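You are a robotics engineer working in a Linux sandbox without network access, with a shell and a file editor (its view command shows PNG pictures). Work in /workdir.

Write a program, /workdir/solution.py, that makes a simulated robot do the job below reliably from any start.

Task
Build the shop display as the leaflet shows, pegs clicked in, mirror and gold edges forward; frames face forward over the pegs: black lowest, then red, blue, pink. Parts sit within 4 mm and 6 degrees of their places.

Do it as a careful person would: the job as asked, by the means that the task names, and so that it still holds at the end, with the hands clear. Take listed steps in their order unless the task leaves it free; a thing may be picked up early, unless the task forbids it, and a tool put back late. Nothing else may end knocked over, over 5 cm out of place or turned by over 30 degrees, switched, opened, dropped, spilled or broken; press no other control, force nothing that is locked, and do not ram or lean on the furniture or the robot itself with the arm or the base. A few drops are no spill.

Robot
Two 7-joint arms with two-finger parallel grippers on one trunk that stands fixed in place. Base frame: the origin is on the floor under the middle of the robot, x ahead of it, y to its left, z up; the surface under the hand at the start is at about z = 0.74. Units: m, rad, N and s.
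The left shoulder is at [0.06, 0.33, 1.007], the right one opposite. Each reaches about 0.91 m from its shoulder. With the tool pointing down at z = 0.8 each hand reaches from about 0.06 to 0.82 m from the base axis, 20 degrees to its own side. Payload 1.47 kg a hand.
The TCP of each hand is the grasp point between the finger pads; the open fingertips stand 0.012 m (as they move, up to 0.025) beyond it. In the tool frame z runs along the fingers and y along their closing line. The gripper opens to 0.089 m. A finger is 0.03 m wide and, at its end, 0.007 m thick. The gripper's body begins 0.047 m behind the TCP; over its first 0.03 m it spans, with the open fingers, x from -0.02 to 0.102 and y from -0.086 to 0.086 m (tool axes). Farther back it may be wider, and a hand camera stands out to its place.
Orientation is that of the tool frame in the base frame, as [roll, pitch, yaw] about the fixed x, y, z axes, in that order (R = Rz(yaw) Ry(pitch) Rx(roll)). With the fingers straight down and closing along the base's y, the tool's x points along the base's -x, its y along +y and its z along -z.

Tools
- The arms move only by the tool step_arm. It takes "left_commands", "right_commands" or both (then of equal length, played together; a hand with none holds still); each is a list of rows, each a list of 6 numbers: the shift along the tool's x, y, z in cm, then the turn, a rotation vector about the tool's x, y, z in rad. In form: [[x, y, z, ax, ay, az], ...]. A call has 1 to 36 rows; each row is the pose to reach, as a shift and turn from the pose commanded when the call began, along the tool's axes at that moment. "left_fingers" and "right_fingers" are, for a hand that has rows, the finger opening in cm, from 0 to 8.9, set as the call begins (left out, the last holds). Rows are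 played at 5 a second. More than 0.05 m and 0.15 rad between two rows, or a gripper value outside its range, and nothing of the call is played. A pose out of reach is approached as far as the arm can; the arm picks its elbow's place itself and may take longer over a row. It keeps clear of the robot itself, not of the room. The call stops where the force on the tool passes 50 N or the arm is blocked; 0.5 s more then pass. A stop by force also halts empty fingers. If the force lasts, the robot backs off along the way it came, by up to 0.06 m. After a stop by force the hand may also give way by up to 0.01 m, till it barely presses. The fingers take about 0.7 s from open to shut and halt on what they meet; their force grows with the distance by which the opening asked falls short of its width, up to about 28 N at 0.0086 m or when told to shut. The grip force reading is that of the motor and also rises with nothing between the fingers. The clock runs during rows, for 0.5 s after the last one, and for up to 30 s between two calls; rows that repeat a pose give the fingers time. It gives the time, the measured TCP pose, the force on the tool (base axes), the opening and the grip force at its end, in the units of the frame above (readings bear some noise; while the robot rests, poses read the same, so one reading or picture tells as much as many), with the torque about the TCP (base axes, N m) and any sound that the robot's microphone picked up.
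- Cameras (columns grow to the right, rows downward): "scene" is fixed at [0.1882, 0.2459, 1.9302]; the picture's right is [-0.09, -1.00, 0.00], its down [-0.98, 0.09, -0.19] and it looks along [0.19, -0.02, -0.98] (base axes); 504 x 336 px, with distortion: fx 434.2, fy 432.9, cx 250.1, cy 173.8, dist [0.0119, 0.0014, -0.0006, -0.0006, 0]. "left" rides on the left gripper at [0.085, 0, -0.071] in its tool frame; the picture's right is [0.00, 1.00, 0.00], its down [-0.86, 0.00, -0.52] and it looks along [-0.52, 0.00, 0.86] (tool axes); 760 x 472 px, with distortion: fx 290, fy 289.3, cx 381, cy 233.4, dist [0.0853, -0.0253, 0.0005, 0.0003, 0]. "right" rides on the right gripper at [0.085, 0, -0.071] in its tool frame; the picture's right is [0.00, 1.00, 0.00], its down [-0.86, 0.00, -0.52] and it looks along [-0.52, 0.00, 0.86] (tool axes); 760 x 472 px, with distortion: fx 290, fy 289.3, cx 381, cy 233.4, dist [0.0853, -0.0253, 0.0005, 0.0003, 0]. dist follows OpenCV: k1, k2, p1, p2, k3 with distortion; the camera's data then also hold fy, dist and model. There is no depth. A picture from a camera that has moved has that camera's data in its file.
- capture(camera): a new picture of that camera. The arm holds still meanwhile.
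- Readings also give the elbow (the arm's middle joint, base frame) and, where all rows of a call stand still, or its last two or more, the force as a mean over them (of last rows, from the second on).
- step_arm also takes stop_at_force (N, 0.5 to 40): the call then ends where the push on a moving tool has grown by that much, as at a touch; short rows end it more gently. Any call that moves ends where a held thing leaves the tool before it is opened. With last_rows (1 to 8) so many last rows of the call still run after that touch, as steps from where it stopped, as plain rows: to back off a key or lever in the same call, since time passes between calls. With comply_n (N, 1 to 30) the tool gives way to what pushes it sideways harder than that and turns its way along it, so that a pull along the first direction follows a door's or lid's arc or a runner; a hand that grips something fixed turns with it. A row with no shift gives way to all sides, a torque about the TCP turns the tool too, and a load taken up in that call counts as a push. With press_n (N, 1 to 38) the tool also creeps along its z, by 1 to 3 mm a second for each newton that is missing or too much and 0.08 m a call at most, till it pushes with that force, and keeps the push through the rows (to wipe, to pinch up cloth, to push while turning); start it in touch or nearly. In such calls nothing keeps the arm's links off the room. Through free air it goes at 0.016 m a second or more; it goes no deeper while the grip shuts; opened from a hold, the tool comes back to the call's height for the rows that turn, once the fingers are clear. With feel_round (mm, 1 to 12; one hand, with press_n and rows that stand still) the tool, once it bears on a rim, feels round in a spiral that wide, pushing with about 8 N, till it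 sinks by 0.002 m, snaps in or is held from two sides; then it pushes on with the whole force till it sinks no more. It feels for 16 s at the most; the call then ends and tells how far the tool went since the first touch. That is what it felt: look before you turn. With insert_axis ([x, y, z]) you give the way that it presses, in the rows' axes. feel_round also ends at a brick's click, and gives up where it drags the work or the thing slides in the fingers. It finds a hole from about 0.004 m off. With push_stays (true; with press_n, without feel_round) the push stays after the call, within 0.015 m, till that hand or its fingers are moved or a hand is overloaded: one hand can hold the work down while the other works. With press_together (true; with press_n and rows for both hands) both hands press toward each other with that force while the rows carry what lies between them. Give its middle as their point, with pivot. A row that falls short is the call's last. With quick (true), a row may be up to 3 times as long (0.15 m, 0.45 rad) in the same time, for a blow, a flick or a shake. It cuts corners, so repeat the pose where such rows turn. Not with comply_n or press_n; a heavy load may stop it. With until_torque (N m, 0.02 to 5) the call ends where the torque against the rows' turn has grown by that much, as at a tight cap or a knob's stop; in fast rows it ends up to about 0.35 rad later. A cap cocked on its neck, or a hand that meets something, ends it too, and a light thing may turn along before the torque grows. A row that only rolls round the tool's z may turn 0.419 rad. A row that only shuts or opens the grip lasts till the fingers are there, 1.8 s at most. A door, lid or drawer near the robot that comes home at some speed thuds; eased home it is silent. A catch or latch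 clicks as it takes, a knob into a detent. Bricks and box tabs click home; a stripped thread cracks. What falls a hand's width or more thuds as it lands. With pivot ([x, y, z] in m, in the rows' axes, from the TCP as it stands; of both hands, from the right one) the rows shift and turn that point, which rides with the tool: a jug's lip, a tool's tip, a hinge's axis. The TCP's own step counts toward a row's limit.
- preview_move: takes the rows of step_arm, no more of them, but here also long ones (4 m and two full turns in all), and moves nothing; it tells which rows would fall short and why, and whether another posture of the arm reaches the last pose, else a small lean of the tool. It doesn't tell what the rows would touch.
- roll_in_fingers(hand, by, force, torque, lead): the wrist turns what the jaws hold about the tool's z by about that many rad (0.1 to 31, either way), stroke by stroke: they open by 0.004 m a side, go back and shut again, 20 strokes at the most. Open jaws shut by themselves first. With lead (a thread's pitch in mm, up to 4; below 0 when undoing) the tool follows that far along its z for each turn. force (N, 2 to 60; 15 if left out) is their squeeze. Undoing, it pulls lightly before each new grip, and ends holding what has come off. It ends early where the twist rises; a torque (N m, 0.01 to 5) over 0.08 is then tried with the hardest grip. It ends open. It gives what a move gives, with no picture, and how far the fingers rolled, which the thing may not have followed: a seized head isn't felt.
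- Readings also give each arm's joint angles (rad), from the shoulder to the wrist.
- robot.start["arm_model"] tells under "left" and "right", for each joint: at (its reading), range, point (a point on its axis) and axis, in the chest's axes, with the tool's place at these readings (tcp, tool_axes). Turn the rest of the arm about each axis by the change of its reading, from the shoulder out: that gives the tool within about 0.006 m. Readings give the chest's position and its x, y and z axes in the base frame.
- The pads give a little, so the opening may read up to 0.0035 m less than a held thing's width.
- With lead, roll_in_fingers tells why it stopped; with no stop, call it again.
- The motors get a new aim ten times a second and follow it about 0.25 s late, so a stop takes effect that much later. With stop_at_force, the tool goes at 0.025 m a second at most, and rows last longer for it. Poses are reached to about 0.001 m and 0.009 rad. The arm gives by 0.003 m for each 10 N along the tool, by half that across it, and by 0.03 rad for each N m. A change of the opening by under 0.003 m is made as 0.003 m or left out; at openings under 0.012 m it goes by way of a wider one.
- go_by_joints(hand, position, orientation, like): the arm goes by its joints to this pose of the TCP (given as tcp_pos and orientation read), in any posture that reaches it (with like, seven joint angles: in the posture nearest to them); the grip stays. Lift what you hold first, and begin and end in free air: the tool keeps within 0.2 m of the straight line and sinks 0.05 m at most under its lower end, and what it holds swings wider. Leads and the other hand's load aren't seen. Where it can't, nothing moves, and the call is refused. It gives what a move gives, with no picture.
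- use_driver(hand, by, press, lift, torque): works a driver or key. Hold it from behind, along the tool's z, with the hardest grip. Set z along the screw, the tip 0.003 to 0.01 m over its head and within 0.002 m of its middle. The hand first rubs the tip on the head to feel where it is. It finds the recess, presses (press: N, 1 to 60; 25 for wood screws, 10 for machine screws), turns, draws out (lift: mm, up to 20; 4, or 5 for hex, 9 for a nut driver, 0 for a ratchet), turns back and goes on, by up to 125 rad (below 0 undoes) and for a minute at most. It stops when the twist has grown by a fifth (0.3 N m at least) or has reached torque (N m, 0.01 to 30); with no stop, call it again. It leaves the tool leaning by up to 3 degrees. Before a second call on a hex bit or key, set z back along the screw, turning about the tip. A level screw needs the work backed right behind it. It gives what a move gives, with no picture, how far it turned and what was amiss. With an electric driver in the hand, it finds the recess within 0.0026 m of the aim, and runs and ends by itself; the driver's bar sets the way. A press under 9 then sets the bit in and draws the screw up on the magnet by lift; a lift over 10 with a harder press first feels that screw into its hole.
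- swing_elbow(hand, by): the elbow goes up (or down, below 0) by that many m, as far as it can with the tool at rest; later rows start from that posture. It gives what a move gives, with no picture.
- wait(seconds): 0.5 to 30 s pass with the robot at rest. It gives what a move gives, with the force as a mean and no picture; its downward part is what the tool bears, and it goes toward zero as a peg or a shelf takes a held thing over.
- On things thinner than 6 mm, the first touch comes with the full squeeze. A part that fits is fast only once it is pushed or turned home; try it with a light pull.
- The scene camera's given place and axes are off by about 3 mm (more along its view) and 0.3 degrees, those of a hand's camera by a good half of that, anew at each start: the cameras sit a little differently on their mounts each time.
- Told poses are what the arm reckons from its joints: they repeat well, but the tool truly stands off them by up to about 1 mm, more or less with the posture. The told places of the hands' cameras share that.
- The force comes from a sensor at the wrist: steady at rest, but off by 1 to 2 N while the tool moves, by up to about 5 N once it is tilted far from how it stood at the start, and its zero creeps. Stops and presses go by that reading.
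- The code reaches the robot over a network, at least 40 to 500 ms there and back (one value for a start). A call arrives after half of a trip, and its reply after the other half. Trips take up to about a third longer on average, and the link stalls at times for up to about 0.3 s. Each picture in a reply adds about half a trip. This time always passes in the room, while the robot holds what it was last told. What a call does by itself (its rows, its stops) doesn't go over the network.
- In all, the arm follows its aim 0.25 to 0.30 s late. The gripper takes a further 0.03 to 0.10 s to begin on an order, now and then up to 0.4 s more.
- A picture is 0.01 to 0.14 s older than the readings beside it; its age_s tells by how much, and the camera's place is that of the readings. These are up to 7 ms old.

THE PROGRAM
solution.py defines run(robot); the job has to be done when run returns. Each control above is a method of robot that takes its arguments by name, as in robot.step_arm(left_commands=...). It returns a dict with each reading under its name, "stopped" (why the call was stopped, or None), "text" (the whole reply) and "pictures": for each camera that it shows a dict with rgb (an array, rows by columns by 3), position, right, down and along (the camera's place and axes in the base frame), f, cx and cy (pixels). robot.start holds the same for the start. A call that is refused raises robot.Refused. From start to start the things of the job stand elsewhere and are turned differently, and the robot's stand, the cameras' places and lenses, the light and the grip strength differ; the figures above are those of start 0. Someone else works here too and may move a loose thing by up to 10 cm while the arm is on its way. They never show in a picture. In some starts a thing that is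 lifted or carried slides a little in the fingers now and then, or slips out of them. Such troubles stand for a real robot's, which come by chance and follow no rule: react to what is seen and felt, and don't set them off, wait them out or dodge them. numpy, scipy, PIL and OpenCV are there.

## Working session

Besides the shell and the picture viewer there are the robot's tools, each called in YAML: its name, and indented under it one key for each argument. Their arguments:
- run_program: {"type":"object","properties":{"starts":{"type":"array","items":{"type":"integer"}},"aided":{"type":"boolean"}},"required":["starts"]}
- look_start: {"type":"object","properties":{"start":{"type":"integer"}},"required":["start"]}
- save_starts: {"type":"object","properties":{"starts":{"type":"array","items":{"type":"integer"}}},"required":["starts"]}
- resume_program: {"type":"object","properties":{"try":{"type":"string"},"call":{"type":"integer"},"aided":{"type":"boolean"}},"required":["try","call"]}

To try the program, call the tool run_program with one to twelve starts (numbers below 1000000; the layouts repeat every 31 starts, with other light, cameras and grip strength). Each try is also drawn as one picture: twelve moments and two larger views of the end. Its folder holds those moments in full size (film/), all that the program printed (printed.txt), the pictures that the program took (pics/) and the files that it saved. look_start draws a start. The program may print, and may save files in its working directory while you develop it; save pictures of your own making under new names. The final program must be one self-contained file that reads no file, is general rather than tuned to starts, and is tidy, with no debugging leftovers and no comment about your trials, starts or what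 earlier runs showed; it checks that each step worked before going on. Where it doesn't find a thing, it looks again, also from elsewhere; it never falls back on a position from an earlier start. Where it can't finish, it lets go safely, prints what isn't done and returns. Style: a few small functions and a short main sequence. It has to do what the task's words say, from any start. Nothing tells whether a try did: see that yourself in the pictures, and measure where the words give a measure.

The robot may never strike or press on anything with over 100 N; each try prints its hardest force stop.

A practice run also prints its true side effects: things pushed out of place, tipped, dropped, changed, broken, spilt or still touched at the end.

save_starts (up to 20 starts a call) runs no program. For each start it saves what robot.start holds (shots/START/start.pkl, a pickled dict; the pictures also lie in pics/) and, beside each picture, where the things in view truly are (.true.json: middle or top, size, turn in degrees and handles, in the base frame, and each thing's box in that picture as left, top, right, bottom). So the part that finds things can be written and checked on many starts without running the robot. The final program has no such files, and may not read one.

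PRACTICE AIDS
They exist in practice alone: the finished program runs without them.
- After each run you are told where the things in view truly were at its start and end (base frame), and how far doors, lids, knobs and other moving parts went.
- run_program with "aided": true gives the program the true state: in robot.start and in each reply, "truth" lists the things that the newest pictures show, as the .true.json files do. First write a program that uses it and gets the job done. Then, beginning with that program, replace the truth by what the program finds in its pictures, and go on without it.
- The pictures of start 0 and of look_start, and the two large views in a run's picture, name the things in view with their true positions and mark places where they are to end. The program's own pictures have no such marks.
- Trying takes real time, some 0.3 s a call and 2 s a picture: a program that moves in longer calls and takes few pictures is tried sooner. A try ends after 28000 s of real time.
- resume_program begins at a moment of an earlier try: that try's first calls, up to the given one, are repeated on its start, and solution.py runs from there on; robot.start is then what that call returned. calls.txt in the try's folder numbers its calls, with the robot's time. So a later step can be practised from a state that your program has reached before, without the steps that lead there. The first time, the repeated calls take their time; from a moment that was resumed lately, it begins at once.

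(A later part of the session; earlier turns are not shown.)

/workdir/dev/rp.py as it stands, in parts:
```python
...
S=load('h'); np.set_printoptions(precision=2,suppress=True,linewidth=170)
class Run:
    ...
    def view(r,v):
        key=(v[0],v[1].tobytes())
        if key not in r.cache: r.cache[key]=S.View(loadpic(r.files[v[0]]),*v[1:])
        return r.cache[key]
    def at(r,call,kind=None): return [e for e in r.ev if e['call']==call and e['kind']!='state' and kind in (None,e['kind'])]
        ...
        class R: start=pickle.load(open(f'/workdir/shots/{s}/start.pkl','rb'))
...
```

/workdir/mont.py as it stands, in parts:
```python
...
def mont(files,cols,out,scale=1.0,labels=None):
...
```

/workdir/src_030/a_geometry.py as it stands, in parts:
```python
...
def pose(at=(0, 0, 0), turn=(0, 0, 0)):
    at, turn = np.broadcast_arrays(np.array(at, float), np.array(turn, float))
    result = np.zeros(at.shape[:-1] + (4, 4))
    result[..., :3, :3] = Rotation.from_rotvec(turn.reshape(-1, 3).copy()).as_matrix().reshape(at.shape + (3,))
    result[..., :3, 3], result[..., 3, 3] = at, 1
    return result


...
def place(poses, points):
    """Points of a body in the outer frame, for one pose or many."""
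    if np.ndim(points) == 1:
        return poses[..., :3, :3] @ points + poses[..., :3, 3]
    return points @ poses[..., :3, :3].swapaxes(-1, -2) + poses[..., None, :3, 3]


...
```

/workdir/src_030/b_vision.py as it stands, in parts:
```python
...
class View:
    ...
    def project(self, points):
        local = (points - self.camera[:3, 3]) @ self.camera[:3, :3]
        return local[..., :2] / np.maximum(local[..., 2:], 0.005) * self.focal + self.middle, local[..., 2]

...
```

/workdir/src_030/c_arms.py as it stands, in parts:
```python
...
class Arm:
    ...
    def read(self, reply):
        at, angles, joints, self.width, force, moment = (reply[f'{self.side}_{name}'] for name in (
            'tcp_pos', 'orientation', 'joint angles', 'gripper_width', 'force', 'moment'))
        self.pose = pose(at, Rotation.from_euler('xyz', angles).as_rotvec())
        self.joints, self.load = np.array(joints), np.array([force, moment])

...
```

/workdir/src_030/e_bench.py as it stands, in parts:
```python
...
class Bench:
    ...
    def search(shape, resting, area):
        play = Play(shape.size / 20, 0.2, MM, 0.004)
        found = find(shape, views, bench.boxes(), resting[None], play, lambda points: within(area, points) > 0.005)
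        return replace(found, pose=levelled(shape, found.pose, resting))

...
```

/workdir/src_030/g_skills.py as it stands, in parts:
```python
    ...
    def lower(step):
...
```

View /workdir/view/a.png

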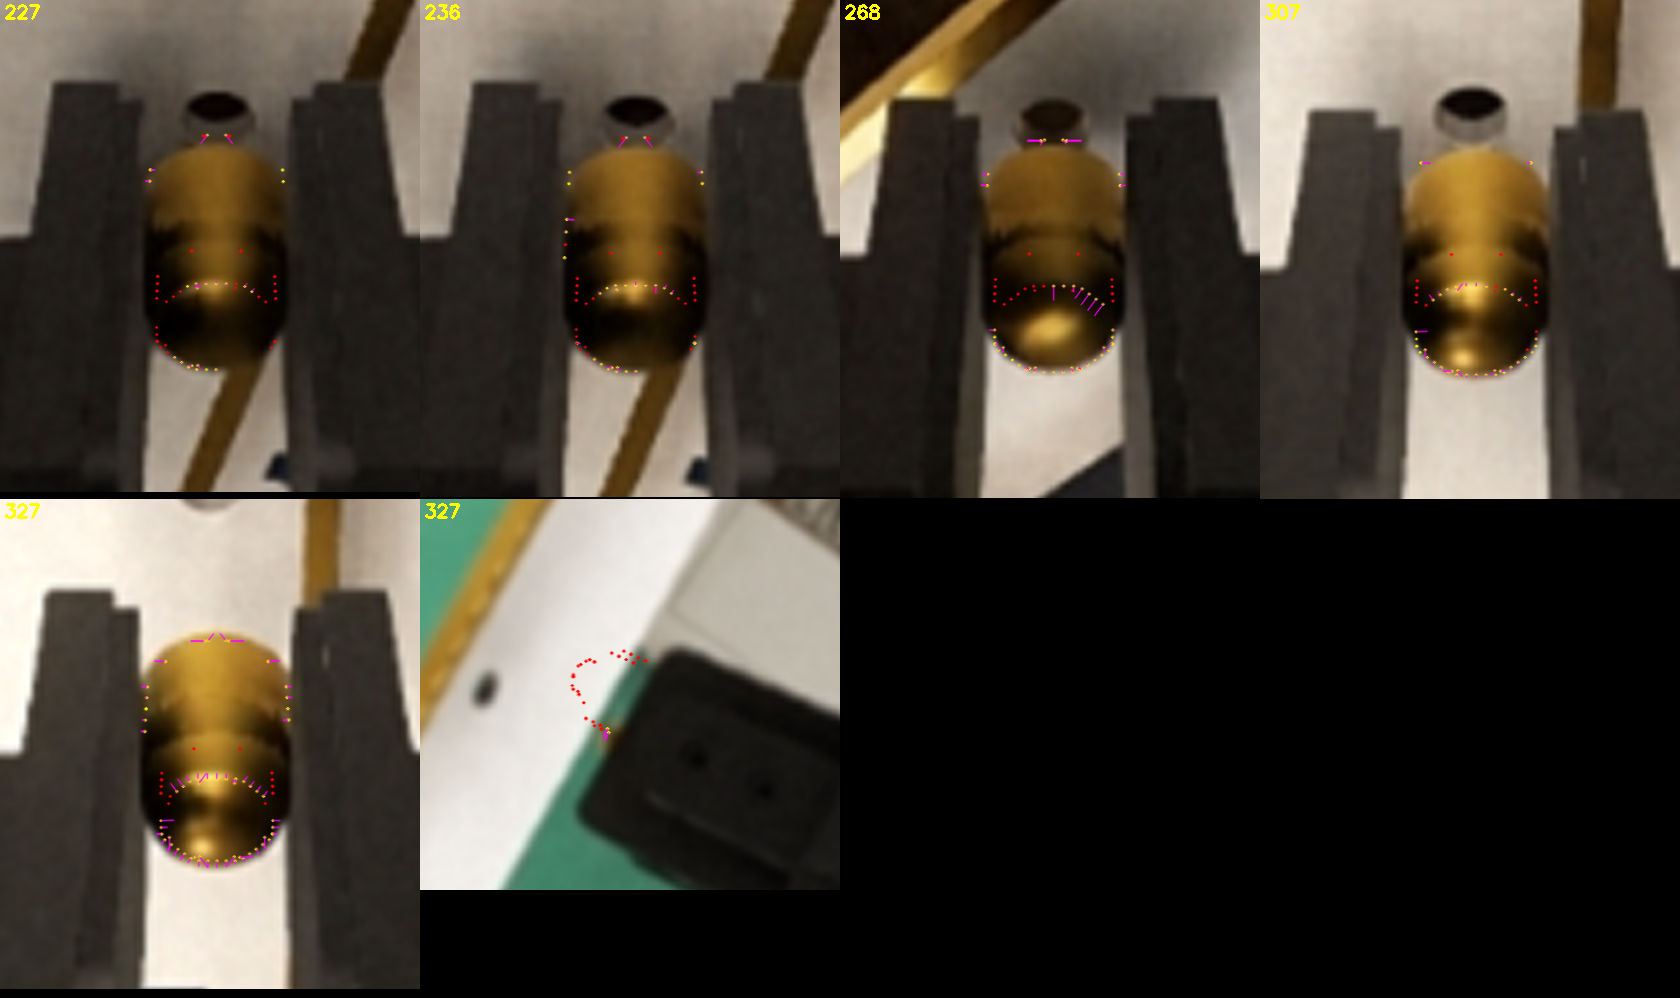

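```bash
cd /workdir && cat > dev/t77.py <<'E'
from rp import *
r=Run('030_77'); ims=[];labels=[]
for c,k in ((227,2),(236,2),(245,2),(268,2),(307,3),(317,3)):
    es=r.at(c); e=es[-1]; v=r.view(e['views'][0]); seat=e['result']['pose']@S.pose((0,(50*k-88)/1000,(42+28*k+5)/1000))
    a=np.linspace(0,6.28,24); px=v.project(S.place(seat,np.c_[np.cos(a),np.sin(a),0*a]*0.0032))[0]
    sc=12; c0=px.mean(0).astype(int); im=cv2.resize(v.rgb[c0[1]-18:c0[1]+18,c0[0]-18:c0[0]+18,::-1],None,fx=sc,fy=sc,interpolation=cv2.INTER_CUBIC)
    for p in px: cv2.circle(im,tuple(((p-c0+18+0.5)*sc).astype(int)),2,(0,255,0),-1)
    ims.append(im[::-1,::-1].copy()); labels.append(str(c))
mont(ims,3,'view/a.png',labels=labels)
E
OMP_NUM_THREADS=1 python dev/t77.py; cat > dev/pegs.py <<'E'
import re,glob,sys,numpy as np
for f in sorted(glob.glob(f'runs/{sys.argv[1]}_start*/log.txt')):
    L=open(f).read().split('\n'); out=[]
    for i,l in enumerate(L):
        m=re.search(r'find_hole (\w+) peg \((.*?)\) yaw (\S+)',l)
        if not m: continue
        P=lambda s:np.array(re.search(r'-> \((.*?)\)',s)[1].split(),float)
        try: side,at=P(L[i+1]),P(L[i+2])
        except Exception: out.append('?'); continue
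        home=np.array(m[2].split(),float); yaw=np.radians(float(m[3])); R=np.array([[np.cos(yaw),np.sin(yaw)],[np.sin(yaw),-np.cos(yaw)]])
        s=f'{m[1][0]} dz{side[2]-home[2]-5:+.1f}'
        if 'feel_round' in L[i+3]:
            d=R@(P(L[i+4])-at)[:2]; t=int(L[i+4].split()[0])-int(L[i+3].split()[0])
            s+=f' FEEL({d[0]:+.1f},{d[1]:+.1f},{t}s)' if 'sank' in L[i+4] or 'snap' in L[i+4].lower() else f' MISS({t}s)'
        out.append(s)
    print(f.split('/')[1][-2:],' | '.join(out))
E
python dev/pegs.py 029; python dev/pegs.py 030
```

```text
32 r dz-0.3 | l dz-0.3 | l dz+1.1 FEEL(+0.3,+0.9,10s) | l dz+0.2 FEEL(-0.7,-1.0,9s)
47 l dz+0.0 FEEL(+1.0,-0.8,11s) | l dz-0.1 | l dz+0.6 FEEL(+0.9,+2.1,7s) | l dz-0.2
49 l dz+0.7 FEEL(+2.5,-1.2,12s) | l dz+0.3 FEEL(+0.4,+2.8,13s) | l dz+1.0 MISS(17s) | l dz-1.2 | l dz-0.6 FEEL(+2.6,+4.4,8s)
50 l dz+1.3 FEEL(+0.1,+2.1,8s) | l dz-1.6 | l dz-1.2 | l dz-0.6
52 l dz-0.3 | l dz-0.1 FEEL(+3.2,-0.1,11s) | l dz-1.2 | l dz-1.0
54 l dz+0.5 FEEL(+0.8,-1.2,8s) | l dz+0.3 FEEL(+0.4,-0.1,8s) | l dz+0.1 FEEL(+2.2,+1.9,8s) | l dz-0.7
55 l dz+0.1 FEEL(+2.3,-0.8,8s) | l dz+0.7 FEEL(+2.4,+1.9,10s) | l dz+0.4 FEEL(+1.2,+0.7,11s) | l dz+0.5
56 l dz-0.2 | l dz+0.5 FEEL(+2.6,-0.2,11s) | l dz+0.0 FEEL(+0.4,-0.5,10s) | l dz-1.4
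57 l dz+0.1 FEEL(+1.1,+1.8,10s) | l dz+0.5 FEEL(+2.8,-1.3,13s) | l dz-0.2 FEEL(+2.7,+3.1,10s) | l dz-1.0 FEEL(+1.3,-0.3,14s)
58 l dz+0.2 FEEL(-0.2,-1.2,11s) | l dz-0.4 FEEL(-0.5,+0.6,9s) | l dz+0.2 | l dz-0.9
59 l dz+0.2 FEEL(+2.7,-1.0,10s) | r dz+0.2 FEEL(+0.3,-0.9,12s) | l dz+0.3 FEEL(+1.2,-1.5,11s) | l dz-1.2 FEEL(+2.5,+2.6,13s)
60 l dz-0.5 | l dz+0.4 FEEL(-0.1,-2.4,7s) | l dz+0.5 FEEL(+2.0,+2.1,10s) | l dz-0.6
62 r dz-0.3 FEEL(+1.8,-1.7,9s) | l dz-0.4 | l dz-0.7 FEEL(+2.0,+1.7,7s) | l dz-0.3 FEEL(+2.6,-0.5,6s)
64 l dz+0.1 | l dz-0.5 FEEL(+0.4,-1.9,12s) | l dz-0.2 FEEL(-0.4,-1.1,13s) | l dz+0.0 FEEL(-0.2,+4.1,10s)
65 l dz-0.3 | l dz+0.4 FEEL(+4.7,-0.9,11s) | l dz-0.8 | l dz-0.3
66 l dz+0.1 | l dz-0.3 | l dz-0.3 FEEL(+1.3,-2.7,6s) | l dz-0.1
69 l dz+1.2 FEEL(+2.8,-0.2,6s) | l dz+3.7 FEEL(+3.9,-2.6,13s) | l dz+0.1 FEEL(+1.0,-0.9,9s) | l dz+0.6 FEEL(-0.4,+0.4,8s)
73 r dz+0.7 | l dz-0.2 | l dz-0.8 FEEL(+1.0,+0.0,9s) | l dz-2.5
74 l dz-0.1 FEEL(+0.2,+0.6,13s) | l dz-0.4 | l dz+0.8 FEEL(-0.6,+2.4,12s) | l dz-1.1
76 l dz-0.2 | l dz+0.2 | l dz+0.1 MISS(18s) | l dz+0.1 MISS(18s) | l dz-0.1 FEEL(-0.6,+1.3,7s) | l dz-0.2 FEEL(+0.7,-3.4,8s)
77 l dz+0.8 FEEL(+0.1,-1.9,9s) | l dz+0.5 FEEL(+2.2,+3.9,13s) | l dz+0.5 MISS(17s) | l dz+0.3 MISS(18s) | l dz+0.2 MISS(18s) | l dz-0.2 | l dz+0.1 MISS(18s) | l dz+0.3 MISS(18s) | l dz-9.3 MISS(17s)
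78 l dz+0.1 FEEL(+2.0,-0.5,10s) | l dz-0.1 | l dz+0.1 FEEL(+2.8,+0.0,16s) | l dz-0.4 FEEL(-3.4,+1.2,10s)
82 l dz-0.8 | l dz+0.0 FEEL(+3.5,-1.4,6s) | l dz-0.6 FEEL(+0.6,+0.3,10s) | l dz+0.6
88 l dz+1.1 | l dz+0.1 FEEL(-0.6,+0.9,13s) | l dz+1.0 FEEL(+1.1,+0.5,11s) | l dz-0.6
```

View /workdir/view/a.png

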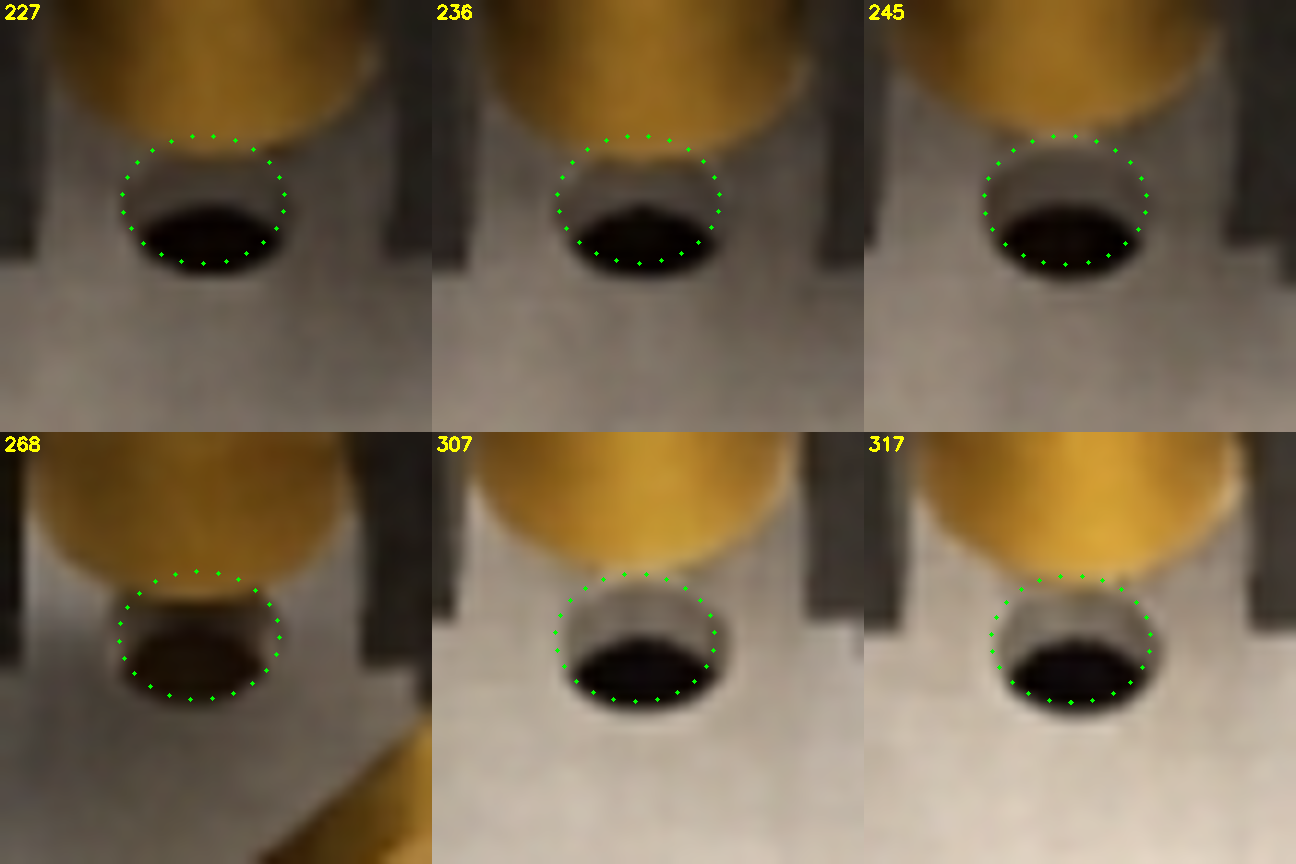

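```bash
cd /workdir && cat > dev/pegs2.py <<'E'
import re,glob,sys,numpy as np
np.set_printoptions(precision=2,suppress=True); A=[];B=[];C=[]
for f in sorted(glob.glob('runs/02[6-9]_start*/log.txt')+glob.glob('runs/030_start*/log.txt')):
    L=open(f).read().split('\n')
    for i,l in enumerate(L):
        m=re.search(r'find_hole (\w+) peg \((.*?)\) yaw (\S+)',l)
        if not m: continue
        yaw=np.radians(float(m[3])); R=np.array([[np.cos(yaw),np.sin(yaw),0],[np.sin(yaw),-np.cos(yaw),0],[0,0,1]])
        es=[np.array(re.search(r'est-true \((.*?)\)',x)[1].split(),float) for x in L[i-14:i] if 'est-true' in x]
        if len(es)<2: continue
        peg,pl=es[-2],es[-1]
        if np.abs(peg).max()<6: A.append(R@peg); B.append(R@pl)
A=np.array(A);B=np.array(B); print(len(A)); print('peg',A.mean(0),A.std(0)); print('plinth',B.mean(0),B.std(0)); print('diff',(A-B).mean(0),(A-B).std(0))
E
python dev/pegs2.py
```

```text
85
peg [ 0.76 -0.01 -0.91] [0.66 0.41 0.71]
plinth [-0.6   0.23 -0.69] [0.69 0.59 0.31]
diff [ 1.36 -0.24 -0.22] [0.8  0.52 0.74]
```

```bash
cd /workdir && cat > dev/pegs2.py <<'E'
import re,glob,sys,numpy as np
np.set_printoptions(precision=2,suppress=True,linewidth=150); A=[];D=[]
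for f in sorted(glob.glob('runs/02[6-9]_start*/log.txt')+glob.glob('runs/030_start*/log.txt')):
    L=open(f).read().split('\n')
    for i,l in enumerate(L):
        m=re.search(r'find_hole (\w+) peg \((.*?)\) yaw (\S+)',l)
        if not m: continue
        yaw=np.radians(float(m[3])); R=np.array([[np.cos(yaw),np.sin(yaw),0],[np.sin(yaw),-np.cos(yaw),0],[0,0,1]])
        P=lambda s:np.array(re.search(r'-> \((.*?)\)',s)[1].split(),float)
        try: side,at=P(L[i+1]),P(L[i+2])
        except Exception: continue
        home=np.array(m[2].split(),float); dz=side[2]-home[2]-5
        D.append((dz,'feel_round' not in L[i+3],*(R@(at-home))[:2]))
        es=[np.array(re.search(r'est-true \((.*?)\)',x)[1].split(),float) for x in L[i-14:i] if 'est-true' in x]
        if len(es)<2: continue
        peg,pl=es[-2],es[-1]
        if np.abs(peg).max()<8: A.append([dz,*(R@(peg-pl)),'feel_round' not in L[i+3]])
A=np.array(A); D=np.array(D); k=np.abs(A[:,0])<5
b,a=np.polyfit(A[k,0],A[k,1],1); print(a,b,(A[k,1]-a-b*A[k,0]).std(),A[k,1].std())
print(A[np.argsort(A[:,0])][[*range(6),*range(-8,0)]])
for lo,hi in ((-9,-1.5),(-1.5,-.8),(-.8,-.3),(-.3,.2),(.2,.7),(.7,9)):
    k=(D[:,0]>lo)&(D[:,0]<=hi); print(lo,hi,k.sum(),D[k,1].mean())
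for lo,hi in ((-9,0),(0,.7),(.7,1.4),(1.4,2),(2,9)):
    k=(A[:,1]>lo)&(A[:,1]<=hi); print('x',lo,hi,k.sum(),A[k,4].mean())
print(D[:,2:].mean(0),D[:,2:].std(0))
E
python dev/pegs2.py
```

```text
1.362226973473687 0.6024582391031589 0.6890244206928406 0.8041802288173345
[[-1.4   1.34 -0.37 -1.3   0.  ]
 [-1.1   0.75  0.41 -1.1   1.  ]
 [-1.    1.2  -0.2  -1.4   0.  ]
 [-1.    0.91  0.45 -1.    1.  ]
 [-0.8   1.38 -0.47 -1.    1.  ]
 [-0.8   0.2   0.46 -1.1   1.  ]
 [ 0.7   2.65 -0.95  0.3   0.  ]
 [ 0.7   1.   -0.2   0.2   0.  ]
 [ 0.9   2.88 -0.46  0.5   0.  ]
 [ 1.1   0.6  -0.41  0.7   0.  ]
 [ 1.2   0.84 -0.14  0.4   0.  ]
 [ 1.3   1.88  0.83  0.6   0.  ]
 [ 1.3   1.88 -0.58  0.8   0.  ]
 [ 3.7   4.18  0.    3.4   0.  ]]
-9 -1.5 3 0.6666666666666666
-1.5 -0.8 11 0.7272727272727273
-0.8 -0.3 31 0.5806451612903226
-0.3 0.2 50 0.42
0.2 0.7 36 0.19444444444444445
0.7 9 17 0.11764705882352941
x -9 0 2 1.0
x 0 0.7 13 0.7692307692307693
x 0.7 1.4 34 0.4411764705882353
x 1.4 2 19 0.2631578947368421
x 2 9 17 0.058823529411764705
[-0.02 -0.02] [0.48 0.42]
```

```bash
cd /workdir && wc src/* && cat src/a_geometry.py
```

```text
   224   1408  10568 src/a_geometry.py
   340   2339  19662 src/b_vision.py
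   288   1890  16106 src/c_arms.py
   192   1816  11021 src/d_parts.py
   376   2617  20825 src/e_bench.py
   209   1401  11886 src/f_plans.py
   307   1800  15115 src/g_skills.py
   162    866   7355 src/h_run.py
  2098  14137 112538 total
"""Builds the shop display of the leaflet from the parts on the bench.

Every part, rack and gripper is a set of painted boxes. The same boxes serve to find a part in the
pictures, to measure its pose, and to keep the arms clear. Poses are 4 x 4 matrices; shapes are in mm.
"""
import contextlib
import functools
import itertools
import math
from dataclasses import dataclass, field, replace

import cv2
import numpy as np
from scipy.linalg import block_diag
from scipy.spatial.transform import Rotation

MM = 0.001
TABLE = 0.74
X, Y, Z = np.eye(3)
RANDOM = np.random.default_rng(0)


# ---------------------------------------------------------------- poses and boxes

def pose(at=(0, 0, 0), turn=(0, 0, 0)):
    at, turn = np.broadcast_arrays(np.array(at, float), np.array(turn, float))
    result = np.zeros(at.shape[:-1] + (4, 4))
    result[..., :3, :3] = Rotation.from_rotvec(turn.reshape(-1, 3).copy()).as_matrix().reshape(at.shape + (3,))
    result[..., :3, 3], result[..., 3, 3] = at, 1
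    return result


def pose_of(x, y, z, at):
    result = np.eye(4)
    result[:3] = np.transpose([x, y, z, at])
    return result


def turn_about(point, turn):
    return pose(point) @ pose(turn=turn) @ pose(-np.asarray(point))


def turn_of(poses):
    return Rotation.from_matrix(poses[..., :3, :3]).as_rotvec()


def place(poses, points):
    """Points of a body in the outer frame, for one pose or many."""
    if np.ndim(points) == 1:
        return poses[..., :3, :3] @ points + poses[..., :3, 3]
    return points @ poses[..., :3, :3].swapaxes(-1, -2) + poses[..., None, :3, 3]


def length(vectors):
    return np.linalg.norm(vectors, axis=-1)


def unit(vectors):
    return vectors / (length(vectors)[..., None] + 1e-12)


inverse = np.linalg.inv
BOX = np.dtype([('pose', float, (4, 4)), ('half', float, 3), ('paint', 'U8')])
SIGNS = np.array(list(itertools.product((-1, 1), repeat=3)))


def box(paint, *spans):
    """A box from its spans along x, y and z; a single number stands for a span about zero."""
    ends = np.array([span if np.ndim(span) else (-span, span) for span in spans]) * MM
    return np.array([(pose(ends.mean(1)), np.ptp(ends, axis=1) / 2, paint)], BOX)


def wire(paint, points, deep, wide):
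    """Bars from point to point, so deep along y and so wide across."""
    bars = []
    for a, b in zip(np.array(points[:-1]), np.array(points[1:])):
        along = unit(b - a)
        across = unit(np.cross(along, Y))
        bars.append((pose_of(along, np.cross(across, along), across, (a + b) / 2 * MM),
                     np.array([length(b - a), deep, wide]) / 2 * MM, paint))
    return np.array(bars, BOX)


def cylinder(paint, radius, span, sides=8):
    half = math.pi / sides
    slab = box(paint, radius * math.cos(half), radius * math.sin(half), span)
    return moved(slab, pose(turn=np.outer(np.arange(sides // 2) * 2 * half, Z))).ravel()


def moved(boxes, poses):
    placed = poses[..., None, :, :] @ boxes['pose']
    result = np.broadcast_to(boxes, placed.shape[:-2]).copy()
    result['pose'] = placed
    return result


def joined(groups):
    return np.concatenate([np.zeros(0, BOX), *groups])


def corners(boxes):
    return place(boxes['pose'], SIGNS * boxes['half'][..., None, :])


def cast(origin, rays, boxes):
    """For each ray: how far along it the first box is met, which box that is, and its normal there."""
    axes, half = boxes['pose'][:, :3, :3], boxes['half'].T[..., None].astype('f4')
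    start = np.einsum('mi,mij->jm', origin - boxes['pose'][:, :3, 3], axes)[..., None].astype('f4')
    ways = (axes.transpose(2, 0, 1) @ rays.T + 1e-9).astype('f4')
    middle, spread = -start / ways, half / np.abs(ways)
    enters, leaves = middle - spread, (middle + spread).min(0)
    enter = enters.max(0)
    enter[(enter > leaves) | (enter < 0)] = np.inf
    first, each = enter.argmin(0), np.arange(len(rays))
    normals = axes[first, :, enters[:, first, each].argmax(0)]
    return enter[first, each], first, -normals * np.sign((normals * rays).sum(1))[:, None]


def separation(a, b):
    """For pairs of boxes: the widest gap between them along any of their axes, or across two of them."""
    u, v = (np.ascontiguousarray(boxes['pose'][:, :3].transpose(2, 1, 0), 'f4') for boxes in (a, b))
    crossed = np.cross(u[:3, None], v[None, :3], axis=2).reshape(9, 3, -1)
    lines = np.concatenate([u[:3], v[:3], crossed])
    spans = np.concatenate([u[:3] * a['half'].T[:, None], v[:3] * b['half'].T[:, None], u[3:] - v[3:]], dtype='f4')
    along, sizes = np.abs(np.einsum('lin,sin->sln', lines, spans)), np.linalg.norm(lines, axis=1)
    return ((along[6] - along[:6].sum(0) - 1e-7) / (sizes + 1e-6)).max(0)


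def clearance(bodies, obstacles, enough=0.03):
    """For each row of boxes, its gap to the obstacles (below zero where they overlap)."""
    flat, gaps = bodies.ravel(), np.full(bodies.size, enough)
    points, radii = flat['pose'][:, :, 3].T.astype('f4', order='C'), length(flat['half']).astype('f4')
    near = [np.flatnonzero((np.abs(to_local @ points) - half).max(0) < radii + enough) for to_local, half in
            zip(inverse(obstacles['pose'])[:, :3].astype('f4'), obstacles['half'][..., None].astype('f4'))]
    own, other = np.concatenate([np.zeros(0, int), *near]), np.repeat(np.arange(len(near)), [len(each) for each in near])
    for first in range(0, len(own), 2000):
        pairs = slice(first, first + 2000)
        np.minimum.at(gaps, own[pairs], separation(flat[own[pairs]], obstacles[other[pairs]]))
    return gaps.reshape(bodies.shape).min(-1)


class Shape:
    """Boxes, with points along their edges that the pictures are compared with."""

    def __init__(self, *groups):
        self.boxes = joined(groups)
        self.corners = corners(self.boxes).reshape(-1, 3)
        self.centre = (self.corners.min(0) + self.corners.max(0)) / 2
        self.size = length(np.ptp(self.corners, axis=0))
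        edges = []
        for frame, half, paint in self.boxes:
            for axis in np.flatnonzero(half > 1.9 * MM):
                count = math.ceil(math.sqrt(half[axis] / self.size * 250))
                along = np.outer((np.arange(count) + 0.5) / count * 2 - 1, frame[:3, axis] * half[axis])
                for signs in SIGNS[SIGNS[:, axis] > 0] * (np.arange(3) != axis):
                    inward = -frame[:3, :3] @ (signs * np.minimum(half, self.size / 30))
                    edges += [(point, frame[:3, axis], frame[:3, :3] @ signs, inward, paint)
                              for point in place(frame, signs * half) + along]
        edges = np.array(edges, [(name, float, 3) for name in ('at', 'along', 'out', 'in')] + [('paint', 'U8')])
        local = place(inverse(self.boxes['pose']), edges['at'] + 0.2 * MM * edges['out'])
        self.edges = RANDOM.permutation(edges[~(np.abs(local) < self.boxes['half'][:, None]).all(2).any(0)])


# ---------------------------------------------------------------- the parts
# Axes as in the finished display: x to the viewer's right, y to the back, z up, from the middle of the foot.

def side_panel():
    treads = [box('navy', 2.5, (50 * k - 111, 50 * k - 61), (0, 34 + 28 * k)) for k in range(4)]
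    tabs = [box('navy', 2.5, (50 * k - 96, 50 * k - 76), (34 + 28 * k, 39 + 28 * k)) for k in range(4)]
    prongs = [box('navy', 2.5, span, (116, 150)) for span in ((89, 97.5), (102.5, 111))]
    return Shape(*treads, *tabs, box('navy', 2.5, (89, 111), (0, 116)), *prongs)


def spectacles(paint):
    angles = np.linspace(0, 2 * math.pi, 13)
    rim = np.c_[34.4 + 25.1 * np.cos(angles), -1.4 + 1.9 * np.cos(angles), 23.3 + 21.6 * np.sin(angles)]
    front = ((rim, 2.5), ([(0, -4.2, 34.8), (10, -3.1, 32.1)], 2.9), ([(57, 0.4, 31.4), (68, 3.6, 31.4)], 4.3))
    inner = [(-66, 6.2, 32.4), (15.9, 6.4, 32.3), (32, 6.6, 25.3), (55.7, 6.4, 2)]
    outer = [(66, 6.2, 32.4), (-15.7, 17.8, 32.3), (-31, 20.1, 25.3), (-54.6, 23.3, 2)]
    return Shape(*(wire(paint, np.multiply(points, (side, 1, 1)), 3.6, wide) for side in (-1, 1) for points, wide in front),
                 wire(paint, inner, 2, 3.8), wire(paint, outer, 2, 3.8))


PLINTH = Shape(box('wood', 98, 128, (0, 17.5)), box('shade', 50.3, (-118.3, -113.7), (17.5, 17.6)),
               *(box('shade', (x - 2.8, x + 2.8), (-102.3, 120.3), (17.5, 17.6)) for x in (-78, 78)),
               *(box('wood', span, 128, (17.5, 20)) for span in ((-98, -90), (90, 98))),
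               *(box('wood', 98, span, (17.5, 20)) for span in ((-128, -124), (124, 128))))
PANEL = side_panel()
SHELF = Shape(box('white', 90, (-20, 24), (0, 5)), box('gold', 90, (-24, -20), (0, 5)),
              box('shade', 2.7, (-13.7, -8.3), (-0.1, 5.1)),
              *(box('shade', (x - 2.9, x + 2.9), 10.4, (-0.1, 5.1)) for x in (-78, 78)))
PEG = Shape(cylinder('gold', 3, (0, 5)), cylinder('gold', 6.5, (5, 17), 12), cylinder('gold', 5, (16.8, 20.8)))
MIRROR = Shape(box('white', 90, 2, (0, 100)), box('white', 30, 2, (100, 112)), box('glass', 71, (-2.1, -2), (16, 94)))
HEADER = Shape(box('teal', 75, 6, (0, 40)))
PLATE = Shape(box('red', 50, 2, (0, 34)))
FRAMES = {paint: spectacles(paint) for paint in ('black', 'red', 'blue', 'pink')}

TOP = box('table', (-300, 1500), 1500, (0, TABLE / MM))
RAILS = Shape(*(box('grey', (x - 6, x + 6), 150, (0, 12)) for x in (-50, 50)))
PANEL_RACK = Shape(box('grey', 37, 120, (0, 17)))
MIRROR_RACK = Shape(box('grey', (-200, 100), (-87, 13), (0, 17)))
DISH = Shape(box('purple', 25, 25, (0, 15)))
CARTON = Shape(box('card', 80, 55, (0, 90)))
LEAFLET = Shape(moved(box('white', 212, (0, 4), (0, 300)), pose(turn=-0.496 * X)))


def tip_of(opening):
    """How far the fingertips stand beyond the TCP."""
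    return -0.0305 + math.sqrt(0.055 ** 2 - (opening / 2 - 0.009) ** 2)


def fingers(opening, pieces=((14.8, 7.5, 17.5, 0), (14.8, 8.5, 38, 17.5))):
    """Pairs of boxes, each so wide, so thick from the pad outward, and from so far to so far behind the tip."""
    tip, pad = tip_of(opening) / MM, opening / 2 / MM
    return joined(box('black', wide, sorted((side * pad, side * (pad + thick))), (tip - far, tip - near))
                  for wide, thick, far, near in pieces for side in (-1, 1))


def gripper(opening):
    """Fingers, knuckles, body and camera in the tool frame."""
    knuckles = (7.5, 55 - 0.11 * opening / MM, 107, 62)
    return joined([fingers(opening, ((14.8, 7.5, 38, 0), (10, 15, 38, 12), (15, 23, 54, 38), (15, 33, 72, 54), knuckles)),
                   box('white', (-22, 28), 52, (-85, -47)), box('white', (-55, 38), 50, (-160, -85)),
                   box('black', (28, 105), 17, (-110, -58))])
```

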